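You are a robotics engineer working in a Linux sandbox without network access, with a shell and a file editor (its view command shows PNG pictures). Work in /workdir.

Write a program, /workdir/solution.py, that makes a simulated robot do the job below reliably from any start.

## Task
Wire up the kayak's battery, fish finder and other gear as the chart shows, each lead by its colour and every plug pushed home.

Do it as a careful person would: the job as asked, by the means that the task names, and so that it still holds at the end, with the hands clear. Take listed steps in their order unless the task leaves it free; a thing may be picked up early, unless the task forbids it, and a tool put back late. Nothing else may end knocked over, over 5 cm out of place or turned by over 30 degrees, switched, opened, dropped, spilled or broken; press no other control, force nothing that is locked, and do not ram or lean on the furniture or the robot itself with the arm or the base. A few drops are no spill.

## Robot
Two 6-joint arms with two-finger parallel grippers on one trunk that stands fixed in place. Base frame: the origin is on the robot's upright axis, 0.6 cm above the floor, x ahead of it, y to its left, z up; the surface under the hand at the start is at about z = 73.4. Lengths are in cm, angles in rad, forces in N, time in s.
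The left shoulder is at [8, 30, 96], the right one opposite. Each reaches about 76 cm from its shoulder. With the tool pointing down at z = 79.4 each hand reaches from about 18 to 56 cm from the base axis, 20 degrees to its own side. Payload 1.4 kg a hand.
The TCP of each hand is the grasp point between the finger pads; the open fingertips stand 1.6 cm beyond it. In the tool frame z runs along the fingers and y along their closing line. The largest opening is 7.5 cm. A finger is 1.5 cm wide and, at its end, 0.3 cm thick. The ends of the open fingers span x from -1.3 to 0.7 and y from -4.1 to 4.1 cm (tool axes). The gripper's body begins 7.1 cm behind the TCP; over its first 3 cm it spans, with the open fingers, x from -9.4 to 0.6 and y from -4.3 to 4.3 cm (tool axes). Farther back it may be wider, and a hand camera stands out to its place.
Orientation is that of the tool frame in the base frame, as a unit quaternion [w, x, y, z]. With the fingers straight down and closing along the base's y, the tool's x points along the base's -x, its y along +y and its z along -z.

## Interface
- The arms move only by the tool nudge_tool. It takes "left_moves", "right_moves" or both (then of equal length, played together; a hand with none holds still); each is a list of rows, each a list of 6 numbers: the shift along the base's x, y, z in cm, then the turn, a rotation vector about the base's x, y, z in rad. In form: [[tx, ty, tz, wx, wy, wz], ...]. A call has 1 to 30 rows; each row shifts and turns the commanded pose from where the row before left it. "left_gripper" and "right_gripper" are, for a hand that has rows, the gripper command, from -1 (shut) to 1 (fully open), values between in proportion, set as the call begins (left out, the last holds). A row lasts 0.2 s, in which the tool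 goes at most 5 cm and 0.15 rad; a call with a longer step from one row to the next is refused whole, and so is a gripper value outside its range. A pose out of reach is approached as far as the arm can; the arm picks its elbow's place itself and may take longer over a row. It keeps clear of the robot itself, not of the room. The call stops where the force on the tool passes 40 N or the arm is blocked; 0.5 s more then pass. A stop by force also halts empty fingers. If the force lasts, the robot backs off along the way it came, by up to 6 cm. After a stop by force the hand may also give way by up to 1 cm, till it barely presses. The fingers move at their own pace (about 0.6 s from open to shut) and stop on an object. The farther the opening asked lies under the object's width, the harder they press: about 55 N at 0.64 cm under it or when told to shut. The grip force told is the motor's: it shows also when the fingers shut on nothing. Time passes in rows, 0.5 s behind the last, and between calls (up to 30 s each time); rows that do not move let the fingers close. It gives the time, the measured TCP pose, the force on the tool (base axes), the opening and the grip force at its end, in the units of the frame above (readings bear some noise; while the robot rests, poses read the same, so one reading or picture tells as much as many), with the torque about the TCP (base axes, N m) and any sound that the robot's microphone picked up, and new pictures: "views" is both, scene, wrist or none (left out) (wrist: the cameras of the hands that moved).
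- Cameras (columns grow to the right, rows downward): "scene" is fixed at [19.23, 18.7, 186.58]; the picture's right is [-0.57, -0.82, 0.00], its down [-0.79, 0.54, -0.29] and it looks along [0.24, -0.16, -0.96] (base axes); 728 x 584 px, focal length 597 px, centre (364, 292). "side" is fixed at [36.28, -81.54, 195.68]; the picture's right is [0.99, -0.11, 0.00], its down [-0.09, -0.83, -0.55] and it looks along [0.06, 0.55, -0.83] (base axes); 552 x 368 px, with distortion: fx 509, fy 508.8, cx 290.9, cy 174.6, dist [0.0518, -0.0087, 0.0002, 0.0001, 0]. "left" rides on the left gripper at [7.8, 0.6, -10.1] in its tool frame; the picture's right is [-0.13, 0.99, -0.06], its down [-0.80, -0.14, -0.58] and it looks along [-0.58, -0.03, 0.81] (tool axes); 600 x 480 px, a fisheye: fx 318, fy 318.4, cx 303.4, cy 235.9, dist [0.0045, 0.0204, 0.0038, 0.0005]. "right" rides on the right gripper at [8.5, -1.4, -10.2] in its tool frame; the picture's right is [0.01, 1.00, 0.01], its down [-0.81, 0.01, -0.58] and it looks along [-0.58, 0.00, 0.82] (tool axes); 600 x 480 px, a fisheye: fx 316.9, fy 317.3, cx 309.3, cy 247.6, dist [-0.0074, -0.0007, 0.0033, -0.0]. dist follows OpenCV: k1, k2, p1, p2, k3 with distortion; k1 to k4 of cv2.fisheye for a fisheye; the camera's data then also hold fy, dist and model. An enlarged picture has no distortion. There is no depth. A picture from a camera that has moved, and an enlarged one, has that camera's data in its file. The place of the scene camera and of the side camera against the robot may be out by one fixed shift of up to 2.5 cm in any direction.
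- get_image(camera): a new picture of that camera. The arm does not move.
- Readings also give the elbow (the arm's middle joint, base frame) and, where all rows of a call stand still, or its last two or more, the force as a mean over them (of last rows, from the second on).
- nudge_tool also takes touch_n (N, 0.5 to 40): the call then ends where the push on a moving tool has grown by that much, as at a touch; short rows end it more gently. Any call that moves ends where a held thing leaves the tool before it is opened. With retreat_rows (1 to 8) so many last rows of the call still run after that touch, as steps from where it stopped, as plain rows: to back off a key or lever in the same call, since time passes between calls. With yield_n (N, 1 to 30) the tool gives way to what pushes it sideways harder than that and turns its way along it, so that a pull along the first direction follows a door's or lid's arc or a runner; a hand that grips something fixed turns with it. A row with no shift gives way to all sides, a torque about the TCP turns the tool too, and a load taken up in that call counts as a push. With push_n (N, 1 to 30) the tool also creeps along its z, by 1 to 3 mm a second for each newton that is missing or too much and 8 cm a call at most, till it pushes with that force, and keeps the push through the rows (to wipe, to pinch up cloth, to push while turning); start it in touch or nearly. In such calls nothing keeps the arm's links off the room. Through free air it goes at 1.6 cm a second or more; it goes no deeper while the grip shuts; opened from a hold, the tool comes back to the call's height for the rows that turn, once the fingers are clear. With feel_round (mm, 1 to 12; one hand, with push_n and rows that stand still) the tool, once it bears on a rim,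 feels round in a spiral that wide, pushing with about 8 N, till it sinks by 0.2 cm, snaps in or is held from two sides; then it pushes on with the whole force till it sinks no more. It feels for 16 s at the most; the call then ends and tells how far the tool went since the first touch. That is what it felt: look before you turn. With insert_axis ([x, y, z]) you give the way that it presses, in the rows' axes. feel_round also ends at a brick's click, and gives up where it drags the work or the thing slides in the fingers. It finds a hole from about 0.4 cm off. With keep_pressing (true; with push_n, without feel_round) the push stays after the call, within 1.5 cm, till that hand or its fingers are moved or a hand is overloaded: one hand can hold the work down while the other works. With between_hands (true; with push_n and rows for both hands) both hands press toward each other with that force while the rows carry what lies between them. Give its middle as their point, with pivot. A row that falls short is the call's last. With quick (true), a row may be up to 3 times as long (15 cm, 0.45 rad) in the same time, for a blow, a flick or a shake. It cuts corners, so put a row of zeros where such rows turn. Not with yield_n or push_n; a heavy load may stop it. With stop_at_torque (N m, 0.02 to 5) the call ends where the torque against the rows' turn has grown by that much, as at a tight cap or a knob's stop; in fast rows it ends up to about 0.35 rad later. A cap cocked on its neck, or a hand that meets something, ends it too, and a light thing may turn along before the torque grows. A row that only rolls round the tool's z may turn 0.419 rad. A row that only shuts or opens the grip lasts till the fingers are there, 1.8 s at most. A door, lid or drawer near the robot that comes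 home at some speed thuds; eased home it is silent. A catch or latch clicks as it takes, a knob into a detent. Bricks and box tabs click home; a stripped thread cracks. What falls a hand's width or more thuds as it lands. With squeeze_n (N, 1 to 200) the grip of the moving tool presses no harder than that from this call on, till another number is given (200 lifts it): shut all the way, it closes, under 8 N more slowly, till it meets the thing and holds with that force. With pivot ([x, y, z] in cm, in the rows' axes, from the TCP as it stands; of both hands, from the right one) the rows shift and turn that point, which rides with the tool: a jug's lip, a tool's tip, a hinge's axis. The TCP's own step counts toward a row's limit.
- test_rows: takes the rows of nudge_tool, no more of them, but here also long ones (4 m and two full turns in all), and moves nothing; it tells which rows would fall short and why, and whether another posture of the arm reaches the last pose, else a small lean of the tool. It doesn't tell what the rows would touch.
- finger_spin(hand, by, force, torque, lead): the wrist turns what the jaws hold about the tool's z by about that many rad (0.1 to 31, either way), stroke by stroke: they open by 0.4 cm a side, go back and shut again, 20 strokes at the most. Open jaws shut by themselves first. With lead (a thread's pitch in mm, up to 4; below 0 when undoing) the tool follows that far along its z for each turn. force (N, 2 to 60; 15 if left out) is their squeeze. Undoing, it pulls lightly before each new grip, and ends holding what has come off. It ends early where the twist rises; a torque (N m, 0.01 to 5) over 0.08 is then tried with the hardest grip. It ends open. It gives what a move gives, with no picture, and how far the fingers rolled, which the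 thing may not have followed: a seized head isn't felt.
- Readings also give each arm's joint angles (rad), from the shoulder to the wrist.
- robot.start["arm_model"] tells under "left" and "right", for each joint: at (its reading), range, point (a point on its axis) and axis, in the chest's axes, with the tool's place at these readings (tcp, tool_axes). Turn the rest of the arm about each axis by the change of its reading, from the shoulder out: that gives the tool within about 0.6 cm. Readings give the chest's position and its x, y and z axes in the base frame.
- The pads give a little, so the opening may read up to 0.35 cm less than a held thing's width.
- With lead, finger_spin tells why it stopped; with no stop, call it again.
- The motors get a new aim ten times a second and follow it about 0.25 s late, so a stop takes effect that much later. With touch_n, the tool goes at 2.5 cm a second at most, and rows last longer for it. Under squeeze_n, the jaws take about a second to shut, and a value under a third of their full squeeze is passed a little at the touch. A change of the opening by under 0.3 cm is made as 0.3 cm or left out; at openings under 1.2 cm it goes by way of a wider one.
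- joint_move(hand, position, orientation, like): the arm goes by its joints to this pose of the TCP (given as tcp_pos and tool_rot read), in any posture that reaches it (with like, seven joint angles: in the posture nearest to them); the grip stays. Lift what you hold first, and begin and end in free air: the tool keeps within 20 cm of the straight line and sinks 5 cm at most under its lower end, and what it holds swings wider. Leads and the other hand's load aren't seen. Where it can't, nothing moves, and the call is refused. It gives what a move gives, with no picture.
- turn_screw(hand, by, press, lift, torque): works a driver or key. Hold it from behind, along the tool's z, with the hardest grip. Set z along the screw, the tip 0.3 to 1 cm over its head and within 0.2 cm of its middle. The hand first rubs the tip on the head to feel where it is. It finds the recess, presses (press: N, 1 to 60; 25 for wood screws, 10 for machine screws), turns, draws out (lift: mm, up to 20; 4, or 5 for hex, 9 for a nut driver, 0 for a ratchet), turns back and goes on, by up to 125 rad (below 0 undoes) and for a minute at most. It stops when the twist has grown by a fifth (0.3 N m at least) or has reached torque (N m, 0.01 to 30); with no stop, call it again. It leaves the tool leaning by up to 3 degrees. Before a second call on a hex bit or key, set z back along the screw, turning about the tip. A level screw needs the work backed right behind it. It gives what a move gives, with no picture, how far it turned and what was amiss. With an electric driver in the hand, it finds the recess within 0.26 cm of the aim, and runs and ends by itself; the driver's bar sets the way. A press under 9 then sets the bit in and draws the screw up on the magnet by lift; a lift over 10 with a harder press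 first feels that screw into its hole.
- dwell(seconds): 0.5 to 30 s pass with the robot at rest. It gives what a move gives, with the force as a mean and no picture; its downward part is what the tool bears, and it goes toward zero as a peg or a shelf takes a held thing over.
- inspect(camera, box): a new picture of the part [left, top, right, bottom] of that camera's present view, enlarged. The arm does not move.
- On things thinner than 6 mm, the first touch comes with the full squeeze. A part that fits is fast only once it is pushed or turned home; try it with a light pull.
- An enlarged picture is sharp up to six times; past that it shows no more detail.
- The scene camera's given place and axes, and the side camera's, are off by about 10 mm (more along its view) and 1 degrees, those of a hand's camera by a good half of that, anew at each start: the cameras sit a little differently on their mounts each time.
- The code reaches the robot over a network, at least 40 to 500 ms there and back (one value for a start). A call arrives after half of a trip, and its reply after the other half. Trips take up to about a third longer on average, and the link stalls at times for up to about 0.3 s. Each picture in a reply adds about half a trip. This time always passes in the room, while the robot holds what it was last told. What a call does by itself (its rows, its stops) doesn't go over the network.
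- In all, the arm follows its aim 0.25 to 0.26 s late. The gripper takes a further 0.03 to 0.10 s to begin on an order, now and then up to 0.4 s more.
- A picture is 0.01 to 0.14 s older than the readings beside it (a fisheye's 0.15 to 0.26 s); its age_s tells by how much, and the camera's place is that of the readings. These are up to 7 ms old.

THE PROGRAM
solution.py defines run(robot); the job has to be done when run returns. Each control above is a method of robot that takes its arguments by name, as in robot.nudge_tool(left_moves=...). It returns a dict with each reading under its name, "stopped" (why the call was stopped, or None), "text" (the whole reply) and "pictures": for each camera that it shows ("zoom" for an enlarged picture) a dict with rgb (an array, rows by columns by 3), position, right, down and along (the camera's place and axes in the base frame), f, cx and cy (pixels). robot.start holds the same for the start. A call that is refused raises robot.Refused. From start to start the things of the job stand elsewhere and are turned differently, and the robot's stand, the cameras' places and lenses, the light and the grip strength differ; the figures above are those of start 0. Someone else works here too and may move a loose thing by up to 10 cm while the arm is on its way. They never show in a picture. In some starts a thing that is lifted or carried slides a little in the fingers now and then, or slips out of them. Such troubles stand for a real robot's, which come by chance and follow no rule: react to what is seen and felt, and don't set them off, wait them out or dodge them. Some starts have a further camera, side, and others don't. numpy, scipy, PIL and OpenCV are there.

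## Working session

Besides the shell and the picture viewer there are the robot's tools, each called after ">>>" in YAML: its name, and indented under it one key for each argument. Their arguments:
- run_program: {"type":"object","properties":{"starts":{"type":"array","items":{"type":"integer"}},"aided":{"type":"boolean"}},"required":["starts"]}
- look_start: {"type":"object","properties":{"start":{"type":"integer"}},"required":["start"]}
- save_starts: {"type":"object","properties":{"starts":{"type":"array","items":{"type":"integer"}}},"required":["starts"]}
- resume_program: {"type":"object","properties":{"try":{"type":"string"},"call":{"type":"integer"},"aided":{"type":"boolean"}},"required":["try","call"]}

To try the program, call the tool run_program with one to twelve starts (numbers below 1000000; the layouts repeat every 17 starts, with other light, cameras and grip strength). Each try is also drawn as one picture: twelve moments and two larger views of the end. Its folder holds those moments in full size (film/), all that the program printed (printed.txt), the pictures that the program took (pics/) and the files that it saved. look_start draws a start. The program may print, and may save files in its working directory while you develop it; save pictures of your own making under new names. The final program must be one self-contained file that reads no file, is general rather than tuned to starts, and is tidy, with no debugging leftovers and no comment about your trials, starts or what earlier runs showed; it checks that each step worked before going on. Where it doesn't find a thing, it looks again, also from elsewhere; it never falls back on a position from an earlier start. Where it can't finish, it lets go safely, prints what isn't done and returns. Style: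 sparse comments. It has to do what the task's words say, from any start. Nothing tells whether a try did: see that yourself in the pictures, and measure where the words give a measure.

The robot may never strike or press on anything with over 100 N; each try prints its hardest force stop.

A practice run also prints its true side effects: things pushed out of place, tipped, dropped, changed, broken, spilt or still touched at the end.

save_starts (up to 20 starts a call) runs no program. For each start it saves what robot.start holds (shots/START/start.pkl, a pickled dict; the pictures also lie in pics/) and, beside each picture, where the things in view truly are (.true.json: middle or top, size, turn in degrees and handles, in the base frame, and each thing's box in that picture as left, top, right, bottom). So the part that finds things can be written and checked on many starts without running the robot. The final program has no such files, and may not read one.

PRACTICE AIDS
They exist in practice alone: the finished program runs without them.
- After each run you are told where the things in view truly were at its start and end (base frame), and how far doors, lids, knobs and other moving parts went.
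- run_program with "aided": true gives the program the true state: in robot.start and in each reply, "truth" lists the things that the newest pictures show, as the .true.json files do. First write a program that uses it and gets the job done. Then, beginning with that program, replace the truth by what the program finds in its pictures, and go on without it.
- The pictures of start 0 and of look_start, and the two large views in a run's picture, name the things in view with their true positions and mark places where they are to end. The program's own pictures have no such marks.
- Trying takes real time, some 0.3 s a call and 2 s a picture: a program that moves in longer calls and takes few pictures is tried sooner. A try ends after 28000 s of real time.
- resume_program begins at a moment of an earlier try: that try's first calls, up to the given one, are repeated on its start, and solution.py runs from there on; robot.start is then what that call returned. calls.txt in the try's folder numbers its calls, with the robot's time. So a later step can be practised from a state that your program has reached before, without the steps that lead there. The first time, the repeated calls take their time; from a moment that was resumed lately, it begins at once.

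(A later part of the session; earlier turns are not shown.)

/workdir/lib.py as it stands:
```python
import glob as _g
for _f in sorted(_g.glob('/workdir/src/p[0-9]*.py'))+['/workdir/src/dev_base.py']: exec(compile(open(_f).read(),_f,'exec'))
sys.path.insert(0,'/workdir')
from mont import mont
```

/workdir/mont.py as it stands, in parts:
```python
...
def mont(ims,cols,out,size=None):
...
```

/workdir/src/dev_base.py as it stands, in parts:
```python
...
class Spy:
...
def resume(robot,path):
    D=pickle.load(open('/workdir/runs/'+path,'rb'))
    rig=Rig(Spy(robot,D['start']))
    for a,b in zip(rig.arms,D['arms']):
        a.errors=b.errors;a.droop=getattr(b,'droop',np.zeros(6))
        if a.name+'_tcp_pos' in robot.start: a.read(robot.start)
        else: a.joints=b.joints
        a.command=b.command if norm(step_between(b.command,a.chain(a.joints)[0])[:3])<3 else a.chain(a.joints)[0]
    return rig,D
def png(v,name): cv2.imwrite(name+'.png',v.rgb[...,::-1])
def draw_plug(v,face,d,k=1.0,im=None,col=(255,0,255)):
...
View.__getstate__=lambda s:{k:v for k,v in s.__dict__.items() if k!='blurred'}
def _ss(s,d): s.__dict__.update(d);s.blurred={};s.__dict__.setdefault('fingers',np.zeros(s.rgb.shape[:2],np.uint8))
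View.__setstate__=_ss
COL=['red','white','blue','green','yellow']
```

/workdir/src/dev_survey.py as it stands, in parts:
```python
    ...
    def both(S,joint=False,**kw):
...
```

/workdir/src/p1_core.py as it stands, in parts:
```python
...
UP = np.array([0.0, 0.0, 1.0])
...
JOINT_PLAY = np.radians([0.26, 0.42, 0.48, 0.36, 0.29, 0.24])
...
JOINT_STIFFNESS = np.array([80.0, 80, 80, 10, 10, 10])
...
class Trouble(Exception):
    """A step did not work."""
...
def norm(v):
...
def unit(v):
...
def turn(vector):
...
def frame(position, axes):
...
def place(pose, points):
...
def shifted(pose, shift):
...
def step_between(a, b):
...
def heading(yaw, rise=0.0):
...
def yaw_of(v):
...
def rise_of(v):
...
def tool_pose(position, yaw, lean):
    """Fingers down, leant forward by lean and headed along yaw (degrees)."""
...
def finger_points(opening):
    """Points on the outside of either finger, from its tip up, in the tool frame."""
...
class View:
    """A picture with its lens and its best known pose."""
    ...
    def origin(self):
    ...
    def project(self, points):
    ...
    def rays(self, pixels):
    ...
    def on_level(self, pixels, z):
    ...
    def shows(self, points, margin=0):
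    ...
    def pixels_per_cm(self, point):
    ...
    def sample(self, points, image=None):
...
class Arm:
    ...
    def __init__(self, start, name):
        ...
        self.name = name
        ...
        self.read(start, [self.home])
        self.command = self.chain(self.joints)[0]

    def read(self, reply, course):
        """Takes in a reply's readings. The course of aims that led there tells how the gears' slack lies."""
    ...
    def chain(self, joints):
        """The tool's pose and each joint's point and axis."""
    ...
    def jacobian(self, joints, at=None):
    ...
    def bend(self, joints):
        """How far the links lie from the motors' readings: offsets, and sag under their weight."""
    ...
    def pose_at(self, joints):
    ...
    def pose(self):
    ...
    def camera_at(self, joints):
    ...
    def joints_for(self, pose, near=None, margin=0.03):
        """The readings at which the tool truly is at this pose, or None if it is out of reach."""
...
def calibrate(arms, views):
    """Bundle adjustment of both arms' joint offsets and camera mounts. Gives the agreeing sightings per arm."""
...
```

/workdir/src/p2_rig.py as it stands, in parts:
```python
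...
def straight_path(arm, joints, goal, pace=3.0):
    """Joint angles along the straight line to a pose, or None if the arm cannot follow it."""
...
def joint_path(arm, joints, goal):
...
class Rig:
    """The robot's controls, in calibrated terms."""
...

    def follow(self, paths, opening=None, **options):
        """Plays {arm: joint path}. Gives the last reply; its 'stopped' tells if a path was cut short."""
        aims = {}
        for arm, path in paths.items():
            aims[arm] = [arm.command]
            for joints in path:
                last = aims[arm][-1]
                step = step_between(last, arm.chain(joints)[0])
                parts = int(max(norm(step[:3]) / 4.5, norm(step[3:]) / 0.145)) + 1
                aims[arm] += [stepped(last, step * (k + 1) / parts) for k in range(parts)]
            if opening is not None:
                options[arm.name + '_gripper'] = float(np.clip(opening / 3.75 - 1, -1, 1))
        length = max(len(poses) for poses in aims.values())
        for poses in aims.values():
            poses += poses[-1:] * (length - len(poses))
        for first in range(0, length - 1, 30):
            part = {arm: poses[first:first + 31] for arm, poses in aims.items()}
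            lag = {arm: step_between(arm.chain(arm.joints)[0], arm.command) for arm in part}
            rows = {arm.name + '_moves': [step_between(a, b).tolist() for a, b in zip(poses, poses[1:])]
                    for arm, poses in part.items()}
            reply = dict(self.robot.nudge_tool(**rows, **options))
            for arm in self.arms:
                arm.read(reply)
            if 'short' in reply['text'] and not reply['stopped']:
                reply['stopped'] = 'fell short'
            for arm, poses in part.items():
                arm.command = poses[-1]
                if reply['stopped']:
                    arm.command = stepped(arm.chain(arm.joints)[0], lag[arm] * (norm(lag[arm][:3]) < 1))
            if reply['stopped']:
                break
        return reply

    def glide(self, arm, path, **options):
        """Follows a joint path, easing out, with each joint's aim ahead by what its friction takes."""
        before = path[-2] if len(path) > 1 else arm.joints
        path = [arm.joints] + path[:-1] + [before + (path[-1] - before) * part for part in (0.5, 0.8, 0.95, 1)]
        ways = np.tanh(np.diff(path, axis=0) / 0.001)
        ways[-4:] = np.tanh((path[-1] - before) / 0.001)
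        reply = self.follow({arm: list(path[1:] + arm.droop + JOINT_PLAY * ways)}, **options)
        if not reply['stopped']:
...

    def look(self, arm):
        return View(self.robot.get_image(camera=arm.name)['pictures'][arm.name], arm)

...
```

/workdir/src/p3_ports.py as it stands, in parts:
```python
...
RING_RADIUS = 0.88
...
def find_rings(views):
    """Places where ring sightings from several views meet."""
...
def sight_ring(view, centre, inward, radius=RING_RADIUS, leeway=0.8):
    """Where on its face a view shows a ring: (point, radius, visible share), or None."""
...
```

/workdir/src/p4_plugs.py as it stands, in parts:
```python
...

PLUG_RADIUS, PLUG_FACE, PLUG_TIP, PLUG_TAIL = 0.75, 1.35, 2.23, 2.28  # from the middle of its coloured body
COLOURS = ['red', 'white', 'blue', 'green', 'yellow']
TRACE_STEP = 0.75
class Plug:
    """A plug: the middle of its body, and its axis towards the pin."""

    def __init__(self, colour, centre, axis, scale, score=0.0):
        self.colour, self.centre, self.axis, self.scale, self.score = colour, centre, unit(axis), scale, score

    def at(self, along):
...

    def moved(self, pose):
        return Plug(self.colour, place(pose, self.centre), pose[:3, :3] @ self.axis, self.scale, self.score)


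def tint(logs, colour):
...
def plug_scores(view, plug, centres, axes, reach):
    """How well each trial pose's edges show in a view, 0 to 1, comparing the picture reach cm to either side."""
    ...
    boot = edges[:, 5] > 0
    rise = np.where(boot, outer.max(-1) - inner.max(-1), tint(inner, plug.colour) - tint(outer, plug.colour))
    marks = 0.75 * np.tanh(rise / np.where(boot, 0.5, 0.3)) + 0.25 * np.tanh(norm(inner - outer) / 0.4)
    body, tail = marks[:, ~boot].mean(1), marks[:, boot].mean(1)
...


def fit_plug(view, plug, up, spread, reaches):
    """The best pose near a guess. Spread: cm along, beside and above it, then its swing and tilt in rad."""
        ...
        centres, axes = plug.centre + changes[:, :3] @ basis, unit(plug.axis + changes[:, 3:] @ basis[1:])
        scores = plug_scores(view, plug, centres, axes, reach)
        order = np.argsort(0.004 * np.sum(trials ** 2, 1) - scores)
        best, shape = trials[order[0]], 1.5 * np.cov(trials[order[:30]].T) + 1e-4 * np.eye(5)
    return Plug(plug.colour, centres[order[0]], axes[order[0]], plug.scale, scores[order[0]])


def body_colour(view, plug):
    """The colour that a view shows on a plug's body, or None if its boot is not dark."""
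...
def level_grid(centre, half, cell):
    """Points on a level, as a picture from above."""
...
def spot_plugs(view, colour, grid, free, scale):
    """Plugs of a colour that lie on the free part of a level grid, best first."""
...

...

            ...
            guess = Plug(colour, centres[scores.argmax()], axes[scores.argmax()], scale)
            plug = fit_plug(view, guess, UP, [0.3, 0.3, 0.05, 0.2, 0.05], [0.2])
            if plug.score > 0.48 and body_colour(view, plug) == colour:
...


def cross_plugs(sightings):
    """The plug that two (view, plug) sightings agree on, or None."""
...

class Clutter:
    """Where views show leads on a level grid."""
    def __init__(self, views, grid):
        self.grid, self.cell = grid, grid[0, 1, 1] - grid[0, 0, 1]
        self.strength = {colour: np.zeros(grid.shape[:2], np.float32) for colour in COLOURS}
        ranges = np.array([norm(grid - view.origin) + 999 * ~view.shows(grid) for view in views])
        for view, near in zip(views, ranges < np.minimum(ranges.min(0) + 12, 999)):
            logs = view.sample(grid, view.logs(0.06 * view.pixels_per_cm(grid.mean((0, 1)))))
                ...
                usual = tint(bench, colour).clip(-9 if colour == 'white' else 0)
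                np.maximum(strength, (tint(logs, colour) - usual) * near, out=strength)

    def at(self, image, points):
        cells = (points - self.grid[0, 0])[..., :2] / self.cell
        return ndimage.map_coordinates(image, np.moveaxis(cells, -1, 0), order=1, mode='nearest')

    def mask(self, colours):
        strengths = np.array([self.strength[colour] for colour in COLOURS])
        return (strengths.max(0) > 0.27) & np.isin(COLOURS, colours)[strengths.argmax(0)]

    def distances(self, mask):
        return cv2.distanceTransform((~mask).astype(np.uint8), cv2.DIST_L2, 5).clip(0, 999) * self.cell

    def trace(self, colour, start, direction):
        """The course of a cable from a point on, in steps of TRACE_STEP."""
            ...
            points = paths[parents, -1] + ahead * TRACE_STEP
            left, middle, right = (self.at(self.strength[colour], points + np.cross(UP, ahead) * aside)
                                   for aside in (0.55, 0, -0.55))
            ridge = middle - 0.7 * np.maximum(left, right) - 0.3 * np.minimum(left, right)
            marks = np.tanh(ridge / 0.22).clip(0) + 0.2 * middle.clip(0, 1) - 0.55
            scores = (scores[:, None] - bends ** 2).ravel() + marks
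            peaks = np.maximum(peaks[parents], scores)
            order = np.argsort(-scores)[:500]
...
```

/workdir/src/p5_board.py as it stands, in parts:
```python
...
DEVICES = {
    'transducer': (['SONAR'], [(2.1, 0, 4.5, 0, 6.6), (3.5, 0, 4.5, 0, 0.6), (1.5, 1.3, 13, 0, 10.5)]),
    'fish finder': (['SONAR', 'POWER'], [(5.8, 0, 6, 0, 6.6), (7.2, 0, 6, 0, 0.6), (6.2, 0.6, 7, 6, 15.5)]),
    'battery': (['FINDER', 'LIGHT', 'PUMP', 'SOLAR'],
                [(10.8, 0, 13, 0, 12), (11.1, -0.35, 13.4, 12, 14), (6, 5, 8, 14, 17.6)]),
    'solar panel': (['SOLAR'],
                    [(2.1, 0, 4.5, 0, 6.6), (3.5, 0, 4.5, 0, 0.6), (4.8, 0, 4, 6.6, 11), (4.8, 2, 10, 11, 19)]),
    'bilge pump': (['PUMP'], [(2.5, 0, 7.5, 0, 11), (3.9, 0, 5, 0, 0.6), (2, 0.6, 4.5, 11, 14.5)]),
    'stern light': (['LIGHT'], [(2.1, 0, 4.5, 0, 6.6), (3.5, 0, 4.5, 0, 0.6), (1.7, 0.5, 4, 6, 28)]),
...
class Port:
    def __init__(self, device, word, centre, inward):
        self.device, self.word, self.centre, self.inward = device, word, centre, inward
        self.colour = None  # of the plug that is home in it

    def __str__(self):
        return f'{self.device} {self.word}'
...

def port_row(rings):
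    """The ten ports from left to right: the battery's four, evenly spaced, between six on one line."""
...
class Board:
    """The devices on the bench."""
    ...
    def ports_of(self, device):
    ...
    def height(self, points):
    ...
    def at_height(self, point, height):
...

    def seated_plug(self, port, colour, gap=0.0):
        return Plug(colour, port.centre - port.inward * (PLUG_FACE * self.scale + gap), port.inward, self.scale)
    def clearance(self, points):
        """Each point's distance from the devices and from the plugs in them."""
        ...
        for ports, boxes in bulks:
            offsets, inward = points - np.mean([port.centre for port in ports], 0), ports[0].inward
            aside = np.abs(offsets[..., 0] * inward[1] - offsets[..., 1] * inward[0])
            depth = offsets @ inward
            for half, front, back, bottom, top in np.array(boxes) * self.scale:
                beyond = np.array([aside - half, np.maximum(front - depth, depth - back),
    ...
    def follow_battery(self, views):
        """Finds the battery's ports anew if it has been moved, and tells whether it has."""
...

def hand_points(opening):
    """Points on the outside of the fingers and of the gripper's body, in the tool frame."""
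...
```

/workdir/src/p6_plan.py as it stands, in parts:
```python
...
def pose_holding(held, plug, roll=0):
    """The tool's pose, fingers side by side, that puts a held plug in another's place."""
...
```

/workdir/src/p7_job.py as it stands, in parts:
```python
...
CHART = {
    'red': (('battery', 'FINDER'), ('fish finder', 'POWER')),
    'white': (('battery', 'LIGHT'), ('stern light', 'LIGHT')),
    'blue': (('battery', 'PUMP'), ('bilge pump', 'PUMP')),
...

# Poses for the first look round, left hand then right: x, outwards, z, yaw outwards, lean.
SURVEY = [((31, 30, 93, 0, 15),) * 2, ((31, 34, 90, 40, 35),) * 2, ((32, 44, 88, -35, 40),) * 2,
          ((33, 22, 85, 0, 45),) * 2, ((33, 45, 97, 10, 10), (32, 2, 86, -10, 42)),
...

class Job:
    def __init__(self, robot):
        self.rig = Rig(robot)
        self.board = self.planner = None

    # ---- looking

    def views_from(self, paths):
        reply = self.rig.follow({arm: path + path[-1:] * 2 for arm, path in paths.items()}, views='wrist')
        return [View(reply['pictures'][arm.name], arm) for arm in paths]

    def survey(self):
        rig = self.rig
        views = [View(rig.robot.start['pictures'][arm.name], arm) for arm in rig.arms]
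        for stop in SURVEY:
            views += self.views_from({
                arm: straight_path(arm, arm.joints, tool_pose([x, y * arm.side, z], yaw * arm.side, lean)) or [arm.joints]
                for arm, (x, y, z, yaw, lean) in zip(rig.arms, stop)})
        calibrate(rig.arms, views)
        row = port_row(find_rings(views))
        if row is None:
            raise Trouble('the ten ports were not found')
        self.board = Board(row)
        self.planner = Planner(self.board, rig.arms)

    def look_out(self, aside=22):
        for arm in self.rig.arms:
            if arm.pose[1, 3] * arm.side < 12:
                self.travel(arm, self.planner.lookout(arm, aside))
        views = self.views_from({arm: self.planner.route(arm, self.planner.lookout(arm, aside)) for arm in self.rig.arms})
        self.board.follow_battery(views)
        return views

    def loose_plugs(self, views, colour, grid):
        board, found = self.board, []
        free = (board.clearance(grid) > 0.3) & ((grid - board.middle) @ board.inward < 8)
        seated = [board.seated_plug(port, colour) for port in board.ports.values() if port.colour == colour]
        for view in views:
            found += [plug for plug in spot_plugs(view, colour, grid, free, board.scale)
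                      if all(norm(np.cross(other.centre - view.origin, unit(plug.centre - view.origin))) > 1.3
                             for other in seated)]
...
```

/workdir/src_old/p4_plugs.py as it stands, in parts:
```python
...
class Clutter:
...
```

```bash
cd /workdir && cat > tmp/a.py <<'E'
exec(open('lib.py').read())
L=pickle.load(open('runs/016_start47/L.pkl','rb'));b=L['board'];port=b.ports[('battery','PUMP')]
F=finger_points(1.3)[0,::2];edge=np.concatenate([np.linspace(F[i],F[j],30) for i,j in((7,8),(8,10))])
for name,c,r,d in [('green',(-.4,0,1.39),38,-.5),('white',(-.07,0,1.01),35,-1.55),('white',(-.44,0,1.35),34,-1.5),('red seated',(.13,0,1.52),45,1.18),('white seated',(-.16,0,1.32),43,.6)]:
    h=Plug('red',np.array(c),heading(180,r),b.scale);T=pose_holding(h,b.seated_plug(port,'red',.89-d))
    P=place(T,edge);k=b.clearance(P);print(name,k.min(),edge[k.argmin()],b.height(P[k.argmin()]))
a=L['arms'][0];print(a.points,a.axes,a.limits)
E
python3 tmp/a.py; ls runs/016_start47/film runs/016_start47/pics | head -30
```

```text
green 0.005512461155136705 [-8.54  0.65 -5.09] 14.176787048277063
white -0.09378899303095345 [-8.74  0.65 -5.16] 14.077485594090973
white 0.0930469709052074 [-8.94  0.65 -5.22] 14.25004907451769
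red seated -0.22186729123899163 [-7.56  0.65 -4.78] 13.949407295882935
white seated -0.16583069338824236 [-8.02  0.65 -4.93] 13.983744275469292
[[  6.    30.01  91.9 ]
 [  8.    30.02  95.99]
 [ 19.75  30.08 119.63]
 [ 43.97  30.21 112.61]
 [ 47.96  30.23 105.23]
 [ 44.03  30.18 101.68]] [[ 0.    0.   -1.  ]
 [-0.01  1.    0.  ]
 [-0.01  1.    0.  ]
 [-0.01  1.    0.  ]
 [ 1.    0.01  0.01]
 [-0.01  0.01  1.  ]] [[-2.58 -1.54  0.03 -1.54  0.03 -2.06]
 [ 3.02  2.06  3.05  1.54  3.11  2.06]]
runs/016_start47/film:
00_0s.png
01_46s.png
02_70s.png
03_107s.png
04_139s.png
05_200s.png
06_247s.png
07_349s.png
08_438s.png
09_602s.png
10_705s.png
11_806s.png

runs/016_start47/pics:
000_left.json
000_left.png
000_right.json
000_right.png
000_scene.json
000_scene.png
000_side.json
000_side.png
001_left.json
001_left.png
001_right.json
001_right.png
002_left.json
002_left.png
002_right.json
```

View /workdir/runs/017_start47/film.png

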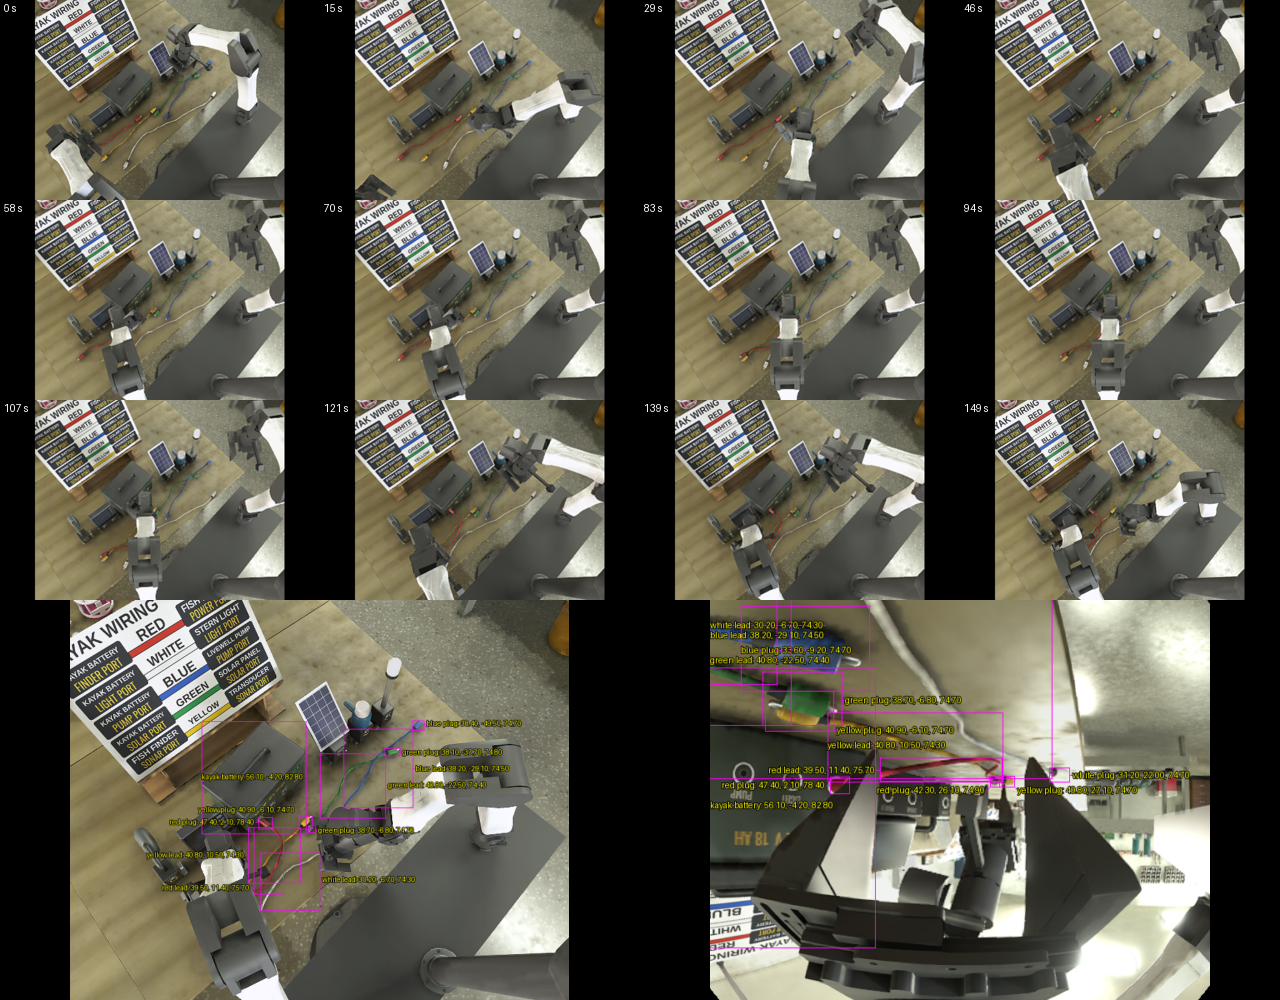

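```bash
cd /workdir && cat > tmp/a.py <<'E'
exec(open('lib.py').read())
L=pickle.load(open('runs/016_start47/L.pkl','rb'));a=L['arms'][0]
for z in (92,95,98,101,104,108):
    print(z,[min([l for l in range(-20,50,2) if a.joints_for(tool_pose([x,22,z],0,l),margin=.06) is not None],default=99) for x in (16,19,22,25,28,31)])
for f in sorted(glob.glob('runs/00[89]_*/D.pkl')):
    D=pickle.load(open(f,'rb'));o=[]
    for a in D['arms']:
        v=View(D['start']['pictures'][a.name]);v.pose=a.camera;r=v.rays(np.array([v.centre[0],0]));t=np.array([0,0,1.6])-v.origin
        o+=[v.origin,'near %.0f tip %.0f'%(np.degrees(np.arctan2(-r[0],r[2])),np.degrees(np.arctan2(-t[0],t[2])))]
    b=Board(port_row(find_rings(D['V'])));print(*o,'k %.3f'%b.scale)
E
python3 tmp/a.py
```

```text
92 [-20, -20, -20, -20, -20, -20]
95 [-20, -20, -20, -20, -20, -18]
98 [-16, -16, -16, -16, -14, -10]
101 [2, -2, -4, -6, -4, -4]
104 [20, 10, 6, 4, 4, 4]
108 [99, 28, 20, 16, 16, 14]
[ 8.96  0.02 -9.56] near -8 tip 39 [  7.4   -1.76 -10.37] near -3 tip 32 k 1.002
[  8.36   0.82 -10.9 ] near -6 tip 34 [  8.19  -0.1  -10.  ] near -10 tip 35 k 1.059
[  8.33   1.17 -10.73] near -11 tip 34 [ 8.45 -1.7  -9.88] near -6 tip 36 k 0.995
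[  8.88   1.76 -10.1 ] near -1 tip 37 [  7.88   0.07 -10.38] near -8 tip 33 k 0.986
[  7.76   0.72 -10.2 ] near -6 tip 33 [ 7.17  0.06 -9.58] near -2 tip 33 k 1.045
[  7.96   1.02 -11.15] near -1 tip 32 [  8.7   -0.93 -10.68] near -1 tip 35 k 1.019
[  7.86   0.03 -10.94] near -8 tip 32 [  7.49  -0.39 -10.25] near -6 tip 32 k 1.001
[ 8.08  0.37 -9.83] near -2 tip 35 [ 7.88 -1.05 -9.25] near -10 tip 36 k 0.990
[  8.04  -0.01 -10.93] near -4 tip 33 [  8.02  -1.4  -10.47] near -7 tip 34 k 0.998
[  8.86   0.99 -10.36] near -5 tip 37 [  7.99  -1.04 -10.  ] near -4 tip 35 k 1.051
[  9.11   0.5  -10.86] near -14 tip 36 [  8.79  -0.82 -10.42] near -8 tip 36 k 1.047
[ 8.08  1.08 -9.69] near -7 tip 36 [  8.15  -1.46 -10.47] near -2 tip 34 k 1.051
[  8.22   0.23 -10.48] near -5 tip 34 [  8.32  -0.54 -10.9 ] near -2 tip 34 k 1.042
[  7.66   1.45 -10.1 ] near -8 tip 33 [ 7.23 -0.11 -9.93] near -1 tip 32 k 1.012
[ 7.72  0.63 -9.67] near -6 tip 34 [  8.29  -0.83 -10.62] near -0 tip 34 k 1.012
[  9.54   0.45 -11.21] near -1 tip 37 [  8.49  -1.35 -10.82] near -8 tip 34 k 0.981
[  8.1    1.46 -10.36] near -7 tip 34 [ 7.4  -0.52 -9.91] near -7 tip 33 k 1.053
```

```bash
cd /workdir && python3 - <<'E'
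p='src/p1_core.py';s=open(p).read()
s=s.replace("""        self.command = self.chain(self.joints)[0]
""","""        self.aim = self.joints
""")
open(p,'w').write(s)

p='src/p2_rig.py';s=open(p).read()
a=s.index("    def follow(");b=s.index("    def look(self, arm):")
s=s[:a]+'''    def follow(self, paths, opening=None, **options):
        """Plays {arm: joint path}. Gives the last reply; its 'stopped' tells if a path was cut short."""
        courses = {arm: [arm.aim] for arm in paths}
        for arm, course in courses.items():
            for joints in paths[arm]:
                step = step_between(arm.chain(course[-1])[0], arm.chain(joints)[0])
                course += list(np.linspace(course[-1], joints, int(max(norm(step[:3]) / 4.2, norm(step[3:]) / 0.14)) + 2)[1:])
            if opening is not None:
                options[arm.name + '_gripper'] = float(np.clip(opening / 3.75 - 1, -1, 1))
        length = max(len(course) for course in courses.values())
        for course in courses.values():
            course += course[-1:] * (length - len(course))
        for first in range(0, length - 1, 30):
            parts = {arm: course[first:first + 31] for arm, course in courses.items()}
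            for arm, part in parts.items():
                poses = [arm.chain(joints)[0] for joints in part]
                options[arm.name + '_moves'] = [step_between(a, b).tolist() for a, b in zip(poses, poses[1:])]
            reply = dict(self.robot.nudge_tool(**options))
            if 'short' in reply['text'] and not reply['stopped']:
                reply['stopped'] = 'it fell short'
            for arm, part in parts.items():
                arm.read(reply, part)
                arm.aim = arm.joints + arm.droop if reply['stopped'] else part[-1]
            if reply['stopped']:
                break
        return reply

    def glide(self, paths, **options):
        """Follows {arm: joint path}, easing out, with each joint's aim ahead by what its friction takes."""
        courses, endings = {}, {}
        for arm, path in paths.items():
            before = path[-2] if len(path) > 1 else arm.joints
            path = [arm.joints] + path[:-1] + [before + (path[-1] - before) * part for part in (0.5, 0.8, 0.95, 1)]
            ways = np.tanh(np.diff(path, axis=0) / 0.001)
            ways[-4:] = np.tanh((path[-1] - before) / 0.001)
            courses[arm], endings[arm] = path[1:] + arm.droop + JOINT_PLAY * ways, (before, ways[-1])
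        reply = self.follow(courses, **options)
        if reply['stopped']:
            raise Trouble('an arm was stopped: ' + reply['stopped'])
        for arm, (before, way) in endings.items():
            lag, moved = arm.aim - arm.joints, arm.joints - before
            arm.droop = np.where(moved * way > 0.001, lag - JOINT_PLAY * np.sign(moved),
                                 arm.droop.clip(lag - JOINT_PLAY, lag + JOINT_PLAY)).clip(-0.03, 0.03)
        return reply

    def line(self, arm, goal, pace=3.0, **options):
        path = straight_path(arm, arm.joints, goal, pace)
        if path is None:
            raise Trouble('a pose is out of reach')
        return self.glide({arm: path}, **options)

    def grip(self, arm, opening):
        return self.follow({arm: [arm.aim] * 3}, opening)

    def look(self, arm):
        return View(self.robot.get_image(camera=arm.name)['pictures'][arm.name], arm)

    def lens(self, arm):
        """A hand's camera as it stands now, without a new picture."""
        view = View(self.robot.start['pictures'][arm.name])
        view.pose = arm.camera_at(arm.joints)
        return view

    def zoom(self, arm, point, radius):
        """An enlarged picture round a point."""
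        lens = self.lens(arm)
        half = np.clip(radius * lens.pixels_per_cm(point), 45, lens.size[1] / 2)
        middle = np.clip(lens.project(point), half, lens.size - half)
        box = [int(round(v)) for v in np.r_[middle - half, middle + half]]
        return View(self.robot.inspect(camera=arm.name, box=box)['pictures']['zoom'], arm)
'''
open(p,'w').write(s)

p='src/p4_plugs.py';s=open(p).read()
s=s.replace('''    """A plug: the middle of its body, and its axis towards the pin."""
''','''    """A plug: the middle of its body, and its axis towards the pin."""
    radius = 0.75
''')
s=s.replace("PLUG_RADIUS, PLUG_FACE, PLUG_TIP, PLUG_TAIL = 0.75, 1.35, 2.23, 2.28","PLUG_FACE, PLUG_TIP, PLUG_TAIL = 1.35, 2.23, -2.28")
s=s.replace('''        return Plug(self.colour, place(pose, self.centre), pose[:3, :3] @ self.axis, self.scale, self.score)
''','''        return type(self)(self.colour, place(pose, self.centre), pose[:3, :3] @ self.axis, self.scale, self.score)


class Stretch(Plug):
    """A short stretch of a lead's cable, which can be taken like a plug."""
    radius = 0.24
''')
s=s.replace('''    rise = np.where(boot, outer.max(-1) - inner.max(-1), tint(inner, plug.colour) - tint(outer, plug.colour))
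''','''    within = tint(inner, plug.colour)
    deeper = tint(view.sample(points - outward * 0.3 / reach, logs), plug.colour)
    within = np.where(edges[:, 4] > 0.3, np.minimum(within, deeper + 0.15), within)
    rise = np.where(boot, outer.max(-1) - inner.max(-1), within - tint(outer, plug.colour))
''')
s=s.replace("def fit_plug(view, plug, up, spread, reaches):","def fit_plug(views, plug, up, spread, reaches):")
s=s.replace("""        scores = plug_scores(view, plug, centres, axes, reach)
        order = np.argsort(0.004 * np.sum(trials ** 2, 1) - scores)""","""        scores = np.array([plug_scores(view, plug, centres, axes, reach) for view in views])
        order = np.argsort(0.004 * np.sum(trials ** 2, 1) - scores.sum(0))""")
s=s.replace("plug.scale, scores[order[0]])","plug.scale, scores[:, order[0]].min())")
s=s.replace("plug = fit_plug(view, guess,","plug = fit_plug([view], guess,")
s=s.replace("""                np.maximum(strength, (tint(logs, colour) - usual) * near, out=strength)
""","""                np.maximum(strength, (tint(logs, colour) - usual) * near, out=strength)
        self.strength['white'] -= (np.max([self.strength[c] for c in COLOURS if c != 'white'], 0) - 0.2).clip(0)
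""")
s=s.replace("""order=1, mode='nearest')""","""order=1)""")
s=s.replace('''    def distances(self, mask):
        return cv2.distanceTransform((~mask).astype(np.uint8), cv2.DIST_L2, 5).clip(0, 999) * self.cell
''','''    def room(self, points, colour):
        """Each point's distance from the leads of the other colours."""
        if colour not in self.distances:
            free = ~self.mask([other for other in COLOURS if other != colour])
            self.distances[colour] = cv2.distanceTransform(free.astype(np.uint8), cv2.DIST_L2, 5).clip(0, 999) * self.cell
        return self.at(self.distances[colour], points)

    def overlook_pin(self, plug):
        """A plug's shiny pin and highlights are no white lead."""
        for along, radius in ((-0.7, 0.75), (0, 0.8), (0.7, 0.8), (1.5, 0.55), (2.1, 0.55)):
            self.strength['white'][norm((self.grid - plug.at(along))[..., :2]) < radius * plug.scale] = 0
''')
s=s.replace("""        self.strength = {colour: np.zeros(grid.shape[:2], np.float32) for colour in COLOURS}
""","""        self.strength = {colour: np.zeros(grid.shape[:2], np.float32) for colour in COLOURS}
        self.distances = {}
""")
s=s.replace("""        return (strengths.max(0) > 0.27) & np.isin(COLOURS, colours)[strengths.argmax(0)]
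""","""        mask = (strengths.max(0) > 0.24) & np.isin(COLOURS, colours)[strengths.argmax(0)]
        _, labels, stats, _ = cv2.connectedComponentsWithStats(mask.astype(np.uint8))
        return mask & (stats[labels, cv2.CC_STAT_AREA] * self.cell ** 2 > 0.9)
""")
open(p,'w').write(s)
E
cat > tmp/a.py <<'E'
exec(open('lib.py').read())
L=pickle.load(open('runs/016_start47/L.pkl','rb'));tiles=[]
for n,v,p,up,sp,re,r in L['fits']:
    if sp[0]==.5 and r.score>.6:
        g=level_grid(r.centre,(5.5,5.5),.06);C=Clutter([v],g);im=v.sample(g)[...,::-1].copy();m=C.mask([c for c in COLOURS if c!=p.colour])
        cv2.drawContours(im,cv2.findContours(m.astype(np.uint8),cv2.RETR_LIST,1)[0],-1,(255,0,255));tiles.append(cv2.resize(im[::-1,::-1],(260,260)))
    if sp[1]==.06 and p.colour=='white':
        q=fit_plug([v],p,up,sp,re);print(n,'%.1f %.1f %.1f %.2f'%(rise_of(p.axis),rise_of(r.axis),rise_of(q.axis),q.score),q.at(2.2)-p.at(2.2))
        im=draw_plug(v,q.at(1.35),q.axis,q.scale);x,y=v.project(q.centre);h=int(v.pixels_per_cm(q.centre)*3.6);tiles.append(cv2.resize(cv2.getRectSubPix(im,(h,h),(x,y)),(260,260))[::-1,::-1].copy())
mont(tiles,7,'tmp/a.jpg')
E
python3 tmp/a.py
```

```text
77 1.1 2.7 3.7 0.59 [-0.12  0.13  0.06]
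80 0.3 10.8 10.7 0.48 [-0.17 -0.11  0.6 ]
90 0.8 -9.3 -6.6 0.53 [-0.16  0.18 -0.39]
98 3.2 6.7 7.1 0.69 [-0.11 -0.01  0.27]
106 3.2 -3.5 -0.2 0.46 [-0.06  0.04 -0.19]
114 3.2 11.0 11.1 0.66 [-0.17 -0.03  0.56]
122 2.9 -2.4 0.0 0.58 [-0.1   0.05 -0.16]
237 0.3 0.9 3.0 0.55 [-0.19  0.14  0.1 ]
240 -0.1 11.7 13.7 0.65 [-0.13 -0.01  0.86]
250 -0.1 -9.8 -7.8 0.51 [-0.11  0.08 -0.56]
258 0.5 0.9 2.9 0.56 [-0.24  0.    0.26]
```

View /workdir/tmp/a.jpg

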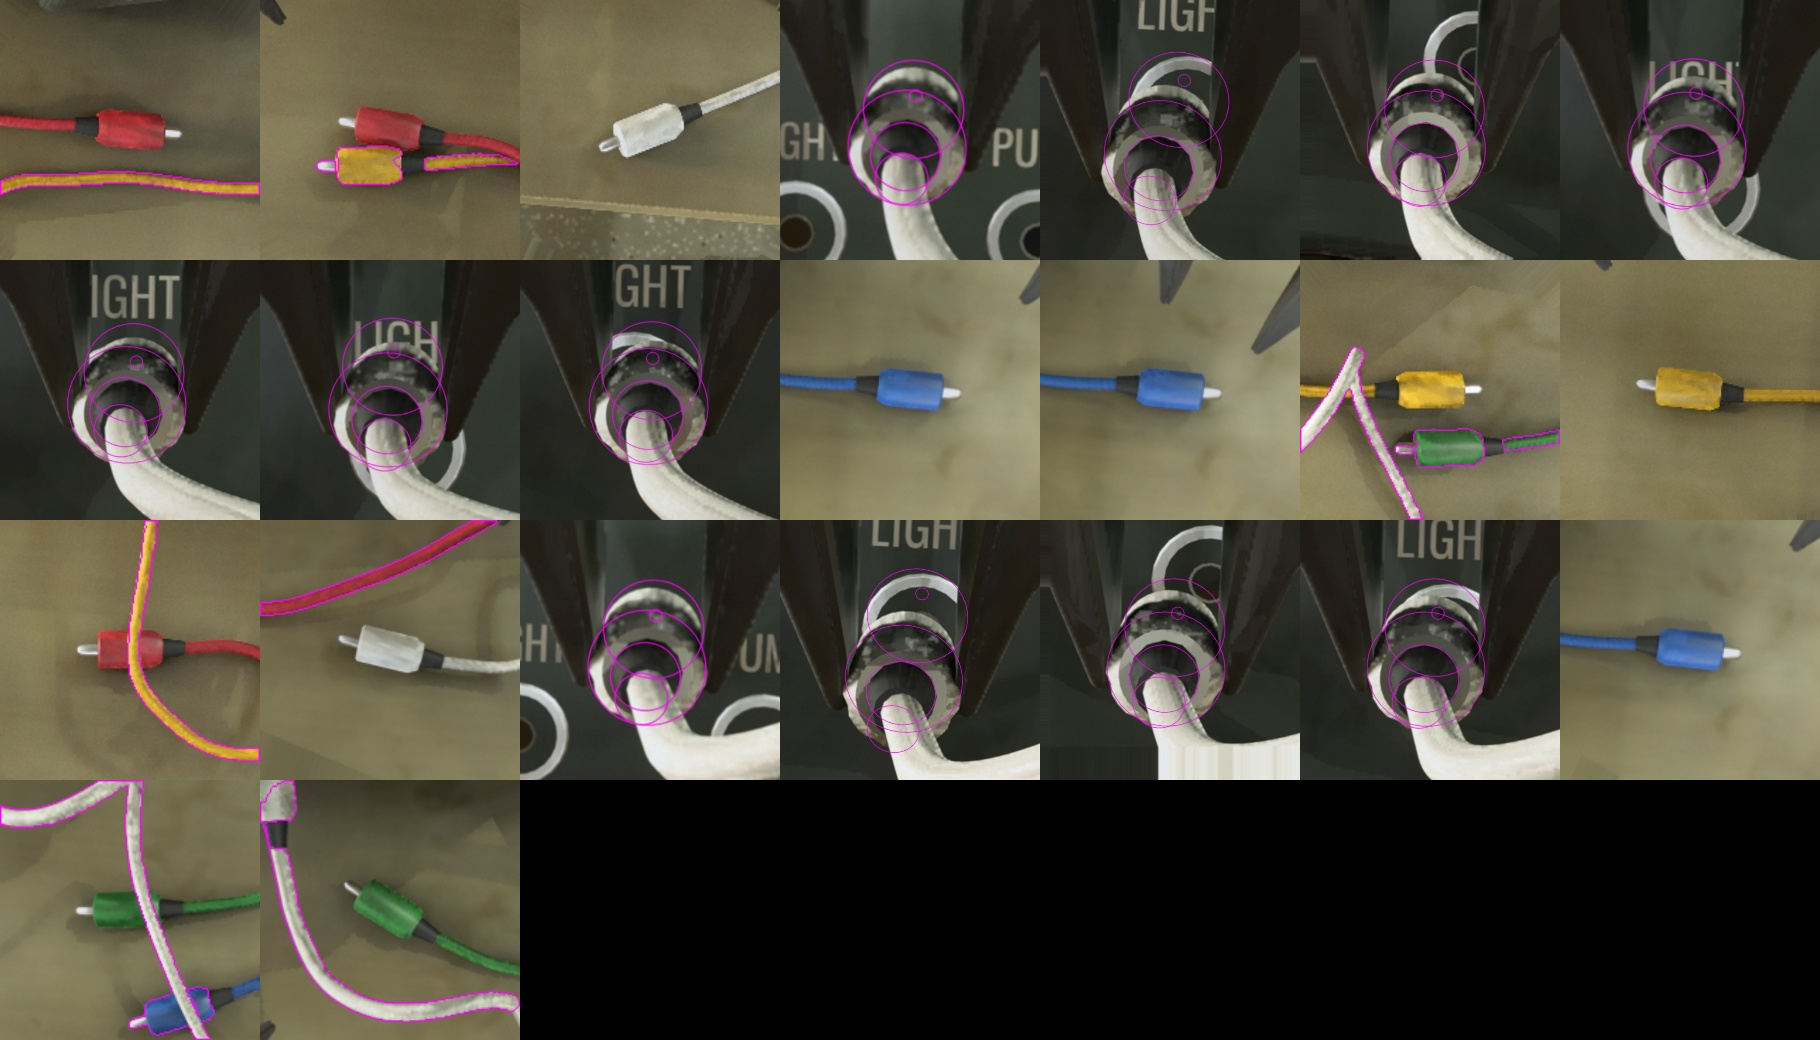

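```bash
cd /workdir && python3 - <<'E'
p='src/p4_plugs.py';s=open(p).read()
s=s.replace('''    within = tint(inner, plug.colour)
    deeper = tint(view.sample(points - outward * 0.3 / reach, logs), plug.colour)
    within = np.where(edges[:, 4] > 0.3, np.minimum(within, deeper + 0.15), within)
    rise = np.where(boot, outer.max(-1) - inner.max(-1), within - tint(outer, plug.colour))
''','''    rise = np.where(boot, outer.max(-1) - inner.max(-1), tint(inner, plug.colour) - tint(outer, plug.colour))
''')
a=s.index("    def overlook_pin");b=s.index("    def trace(")
s=s[:a]+s[b:]
a=s.index("def cross_plugs");b=s.index("class Clutter")
s=s[:a]+s[b:]
s=s.replace('''            left, middle, right = (self.at(self.strength[colour], points + np.cross(UP, ahead) * aside)
                                   for aside in (0.55, 0, -0.55))
            ridge = middle - 0.7 * np.maximum(left, right) - 0.3 * np.minimum(left, right)
            marks = np.tanh(ridge / 0.22).clip(0) + 0.2 * middle.clip(0, 1) - 0.55
            scores = (scores[:, None] - bends ** 2).ravel() + marks
''','''            scores = (scores[:, None] - bends ** 2).ravel() + self.cable_marks(colour, points, ahead) - 0.55
''')
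s=s.replace('''    def trace(''','''    def cable_marks(self, colour, points, ahead):
        left, middle, right = (self.at(self.strength[colour], points + np.cross(UP, ahead) * aside)
                               for aside in (0.55, 0, -0.55))
        ridge = middle - 0.7 * np.maximum(left, right) - 0.3 * np.minimum(left, right)
        return np.tanh(ridge / 0.22).clip(0) + 0.2 * middle.clip(0, 1)

    def fit_stretch(self, stretch):
        """The stretch of cable that lies nearest a guess."""
        aside, swing = (values.reshape(-1, 1) for values in np.mgrid[-1.8:1.8:73j, -0.5:0.5:11j])
        side = np.cross(UP, stretch.axis)
        centres, axes = stretch.centre + aside * side, unit(stretch.axis + swing * side)
        scores = np.mean([self.cable_marks(stretch.colour, centres + axes * along + side * off, axes)
                          for along in np.linspace(-1, 1, 7) for off in (-0.15, 0.15)], 0)
        best = np.argmax(scores - 0.04 * aside[:, 0] ** 2)
        return Stretch(stretch.colour, centres[best], axes[best], stretch.scale, scores[best])

    def trace(''')
open(p,'w').write(s)

p='src/p5_board.py';s=open(p).read()
s=s.replace("'bilge pump'","'livewell pump'")
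s=s.replace('''        self.colour = None  # of the plug that is home in it
''','''        self.colour = None  # of the plug that is home in it
        self.misses = 0
''')
s=s.replace('''    def seated_plug(self''','''    def front(self, points):
        """How far points lie in front of the fixed devices."""
        return (self.middle - points) @ self.inward

    def beyond(self, points):
        """How far points lie outside the safe part of the bench."""
        last = self.ports['stern light', 'LIGHT'].centre
        return np.maximum(self.front(points) - 19, (points - last) @ np.cross(self.inward, UP) - 12).clip(0)

    def behind(self, points):
        """Whether points on the bench lie under a device, or where one may hide them."""
        hidden = False
        for device, (_, boxes) in DEVICES.items():
            aside, depth = across_and_into(self.ports_of(device), points)
            hidden |= (depth > -0.3) & (aside < boxes[1][0] * self.scale + 0.3 + 0.4 * depth)
        return hidden

    def grid(self, height):
        return level_grid(self.at_height(self.middle * [1, 0, 1] - [9, 0, 0], height), (27, 68), 0.125)

    def seated_plug(self''')
s=s.replace('''            offsets, inward = points - np.mean([port.centre for port in ports], 0), ports[0].inward
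            aside = np.abs(offsets[..., 0] * inward[1] - offsets[..., 1] * inward[0])
            depth = offsets @ inward
''','''            aside, depth = across_and_into(ports, points)
''')
s=s.replace('''def port_row(rings):''','''def across_and_into(ports, points):
    offsets = points - np.mean([port.centre for port in ports], 0)
    x, y, _ = ports[0].inward
    return np.abs(offsets @ [y, -x, 0]), offsets @ [x, y, 0]


def port_row(rings):''')
s=s[:s.index("def hand_points")]+'''class End:
    """A lead's loose end: its plug (of score 0 if it is only guessed) and the cable's course from there."""

    def __init__(self, plug, cable):
        self.plug, self.cable, self.colour = plug, cable, plug.colour

    def stretch(self, k):
        return Stretch(self.colour, self.cable[k], self.cable[k - 2] - self.cable[k + 2], self.plug.scale)


class Scene:
    """What views from above show of the leads."""

    def __init__(self, board, views):
        self.board, self.views = board, views
        self.clutter = Clutter(views, board.grid(0.3))
        self.free = ~board.behind(self.clutter.grid) & (board.front(self.clutter.grid) > -14)
        self.clutter.strength['white'] *= self.free

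    def loose_ends(self, colour):
        board, clutter, grid = self.board, self.clutter, self.board.grid(0.7 * self.board.scale)
        seated = [board.seated_plug(port, colour) for port in board.ports.values() if port.colour == colour]
        plugs = [plug for view in self.views for plug in spot_plugs(view, colour, grid, self.free, board.scale)
                 if all(norm(np.cross(other.at(-0.5) - view.origin, unit(plug.centre - view.origin))) > 2
                        for other in seated)]
        ends = []
        for plug in sorted(plugs, key=lambda plug: -plug.score):
            if len(ends + seated) < 2 and all(norm(plug.centre - end.plug.centre) > 4.5 for end in ends):
                cable = clutter.trace(colour, plug.at(PLUG_TAIL) - UP * 0.45, -plug.axis)
                if len(cable) > 14 and (plug.score > 0.65 or len(clutter.trace(colour, plug.at(1), plug.axis)) < 9):
                    ends.append(End(plug, cable))
        if len(ends + seated) == 1:
            cable = ends[0].cable if ends else self.cable_from(seated[0])
            if len(cable) > 20:
                ends.append(End(Plug(colour, cable[-2] + UP * 0.45, cable[-2] - cable[-7], board.scale), cable[-5::-1]))
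        return ends

    def cable_from(self, plug):
        level = self.clutter.grid[0, 0, 2]
        return max((self.clutter.trace(plug.colour, view.on_level(view.project(plug.at(along)), level), -plug.axis)
                    for view in self.views for along in (-2.5, -4)), key=len)

    def shows_seated(self, port):
        """Whether a port's plug is seen in it; None if no view shows the place."""
        plug = self.board.seated_plug(port, port.colour)
        views = [view for view in self.views if view.shows(plug.at(np.linspace(-2, 1.3, 5)), 5).all()
                 and abs(view.origin[1] - plug.centre[1]) < 32]
        fits = [fit_plug([view], plug, UP, [0.3, 0.3, 0.05, 0.03, 0.03], [0.2]) for view in views]
        return max(fit.score for fit in fits) if fits else None


# ---------------------------------------------------------------- the room that an arm needs

OPENING = 2.3
FINGERTIPS = finger_points(OPENING)[:, :4].reshape(-1, 3)


def hand_points(opening):
    """Points on the outside of the fingers and of the gripper's body, in the tool frame."""
    fingers = finger_points(opening)
    backs = np.linspace(fingers[:, 16], fingers[:, 20], 9)
    body = itertools.product(np.linspace(-9.4, 0.6, 5), np.linspace(-4.3, 4.3, 5), (-7.1, -9))
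    motor = [(-4.4 + 3 * np.cos(t), 3 * np.sin(t), z) for t in np.arange(8) * np.pi / 4 for z in (-12, -15, -18, -21)]
    return np.array([*fingers.reshape(-1, 3), *backs.reshape(-1, 3), *body, *motor])


HAND = hand_points(OPENING)


def arm_clearance(board, arm, joints, held=None):
    """The least room between an arm or what it holds and the gear, the bench or the robot's shoulders."""
    pose, pivots, spins = arm.chain(joints + arm.bend(joints))
    camera = place(pose, np.linspace(arm.camera[:3, 3], [0, 0, -14], 4)[:3])
    parts = [(place(pose, HAND), 0), (camera, 1.3),
             (place(pose, [-4.4, 0, -16.6]) + np.outer([0, 4, 7], spins[4]), 3.6),
             (np.linspace(pivots[3], pivots[2], 9), 4.8)]
    if held:
        parts.append((held.moved(pose).at(np.array([-1.5, 0, 1.5])), held.radius))
    points = np.concatenate([part for part, _ in parts])
    radii = np.concatenate([np.full(len(part), radius) for part, radius in parts])
    shoulders = np.max([points[:, 0] - 14, points[:, 2] - 92, 82 - points[:, 2], np.abs(points[:, 1]) - 42], 0)
    return min(np.min(np.minimum(board.clearance(points), shoulders) - radii), board.height(camera[0]) - 1.5)

'''
open(p,'w').write(s)
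E
cat > src/p6_plan.py <<'E'

# ---------------------------------------------------------------- planning

PAD = np.array([0.05, 0, 1.17])  # where a plug lies between the fingertips, in the tool frame
LIFT = 5.5


class Grasp:
    """A way to take a plug or a cable: how far along it, with what lean and roll, and whether from its front."""

    def __init__(self, arm, along, lean, roll=0, reverse=False):
        self.arm, self.along, self.lean, self.roll, self.reverse = arm, along, lean, roll, reverse

    def pose(self, plug):
        yaw = yaw_of(plug.axis) + 180 * self.reverse
        lean = self.lean + min(0, rise_of(plug.axis)) * (self.lean > 40)
        axes = turn(heading(yaw) * np.radians(self.roll)) @ tool_pose(0, yaw, lean)[:3, :3]
        pose = frame(plug.at(self.along) - axes @ PAD, axes)
        lowest = min(plug.centre[2], plug.at(self.along)[2]) - 0.62 * plug.scale
        rise = turn(heading(yaw) * np.radians(self.roll)) @ UP
        return shifted(pose, rise / rise[2] * (lowest - place(pose, FINGERTIPS)[:, 2].min()))

    def held(self, plug):
        return plug.moved(np.linalg.inv(self.pose(plug)))


def pose_holding(held, plug, roll=0, tilt=0):
    """The tool's pose that puts a held plug in another's place, rolled about its axis and tilted about its tip."""
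    def axes(axis, side):
        side = unit(side - axis * (side @ axis))
        return np.c_[axis, side, np.cross(axis, side)]

    side = turn(plug.axis * np.radians(roll)) @ np.cross(UP, plug.axis)
    turned = turn(-side * np.radians(tilt)) @ axes(plug.axis, side) @ axes(held.axis, np.array([0, 1.0, 0])).T
    return frame(plug.at(PLUG_TIP) - turned @ held.at(PLUG_TIP), turned)


def crowding(clutter, plug, along):
    """The cost of other leads lying on a plug or cable, or where the fingers come down beside it."""
    side = unit(np.cross(UP, plug.axis))
    swept = plug.at(along + np.linspace(-0.5, 0.5, 3))[:, None] + np.linspace(-1.4, 1.4, 9)[:, None] * side
    nose = plug.at(np.linspace(0, 2.2, 5) * plug.radius / Plug.radius)
    beside, ahead = (clutter.room(points, plug.colour).min() for points in (swept, nose))
    return 80 * max(0, 0.4 - beside) + 40 * max(0, 0.4 - ahead)


class Planner:
    """Chooses poses and paths that the arms can reach without touching anything."""

    def __init__(self, board, arms):
        self.board, self.arms = board, arms

    def cost(self, arm, poses, least=0.25):
        """How cramped a run of poses is for an arm; infinite if it cannot take them."""
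        joints, cost = None, 0
        for pose in poses:
            joints = arm.joints_for(pose, joints)
            room = -1 if joints is None else arm_clearance(self.board, arm, joints)
            if room < least:
                return np.inf
            slack = min(np.min(joints - arm.limits[0]), np.min(arm.limits[1] - joints), joints[2] - 0.45)
            cost = max(cost, 4 * max(0, 1 - room) + 12 * max(0, 0.25 - slack) + abs(joints[5]) + abs(joints[0]))
        return cost

    def taking(self, grasp, plug):
        pose = grasp.pose(plug)
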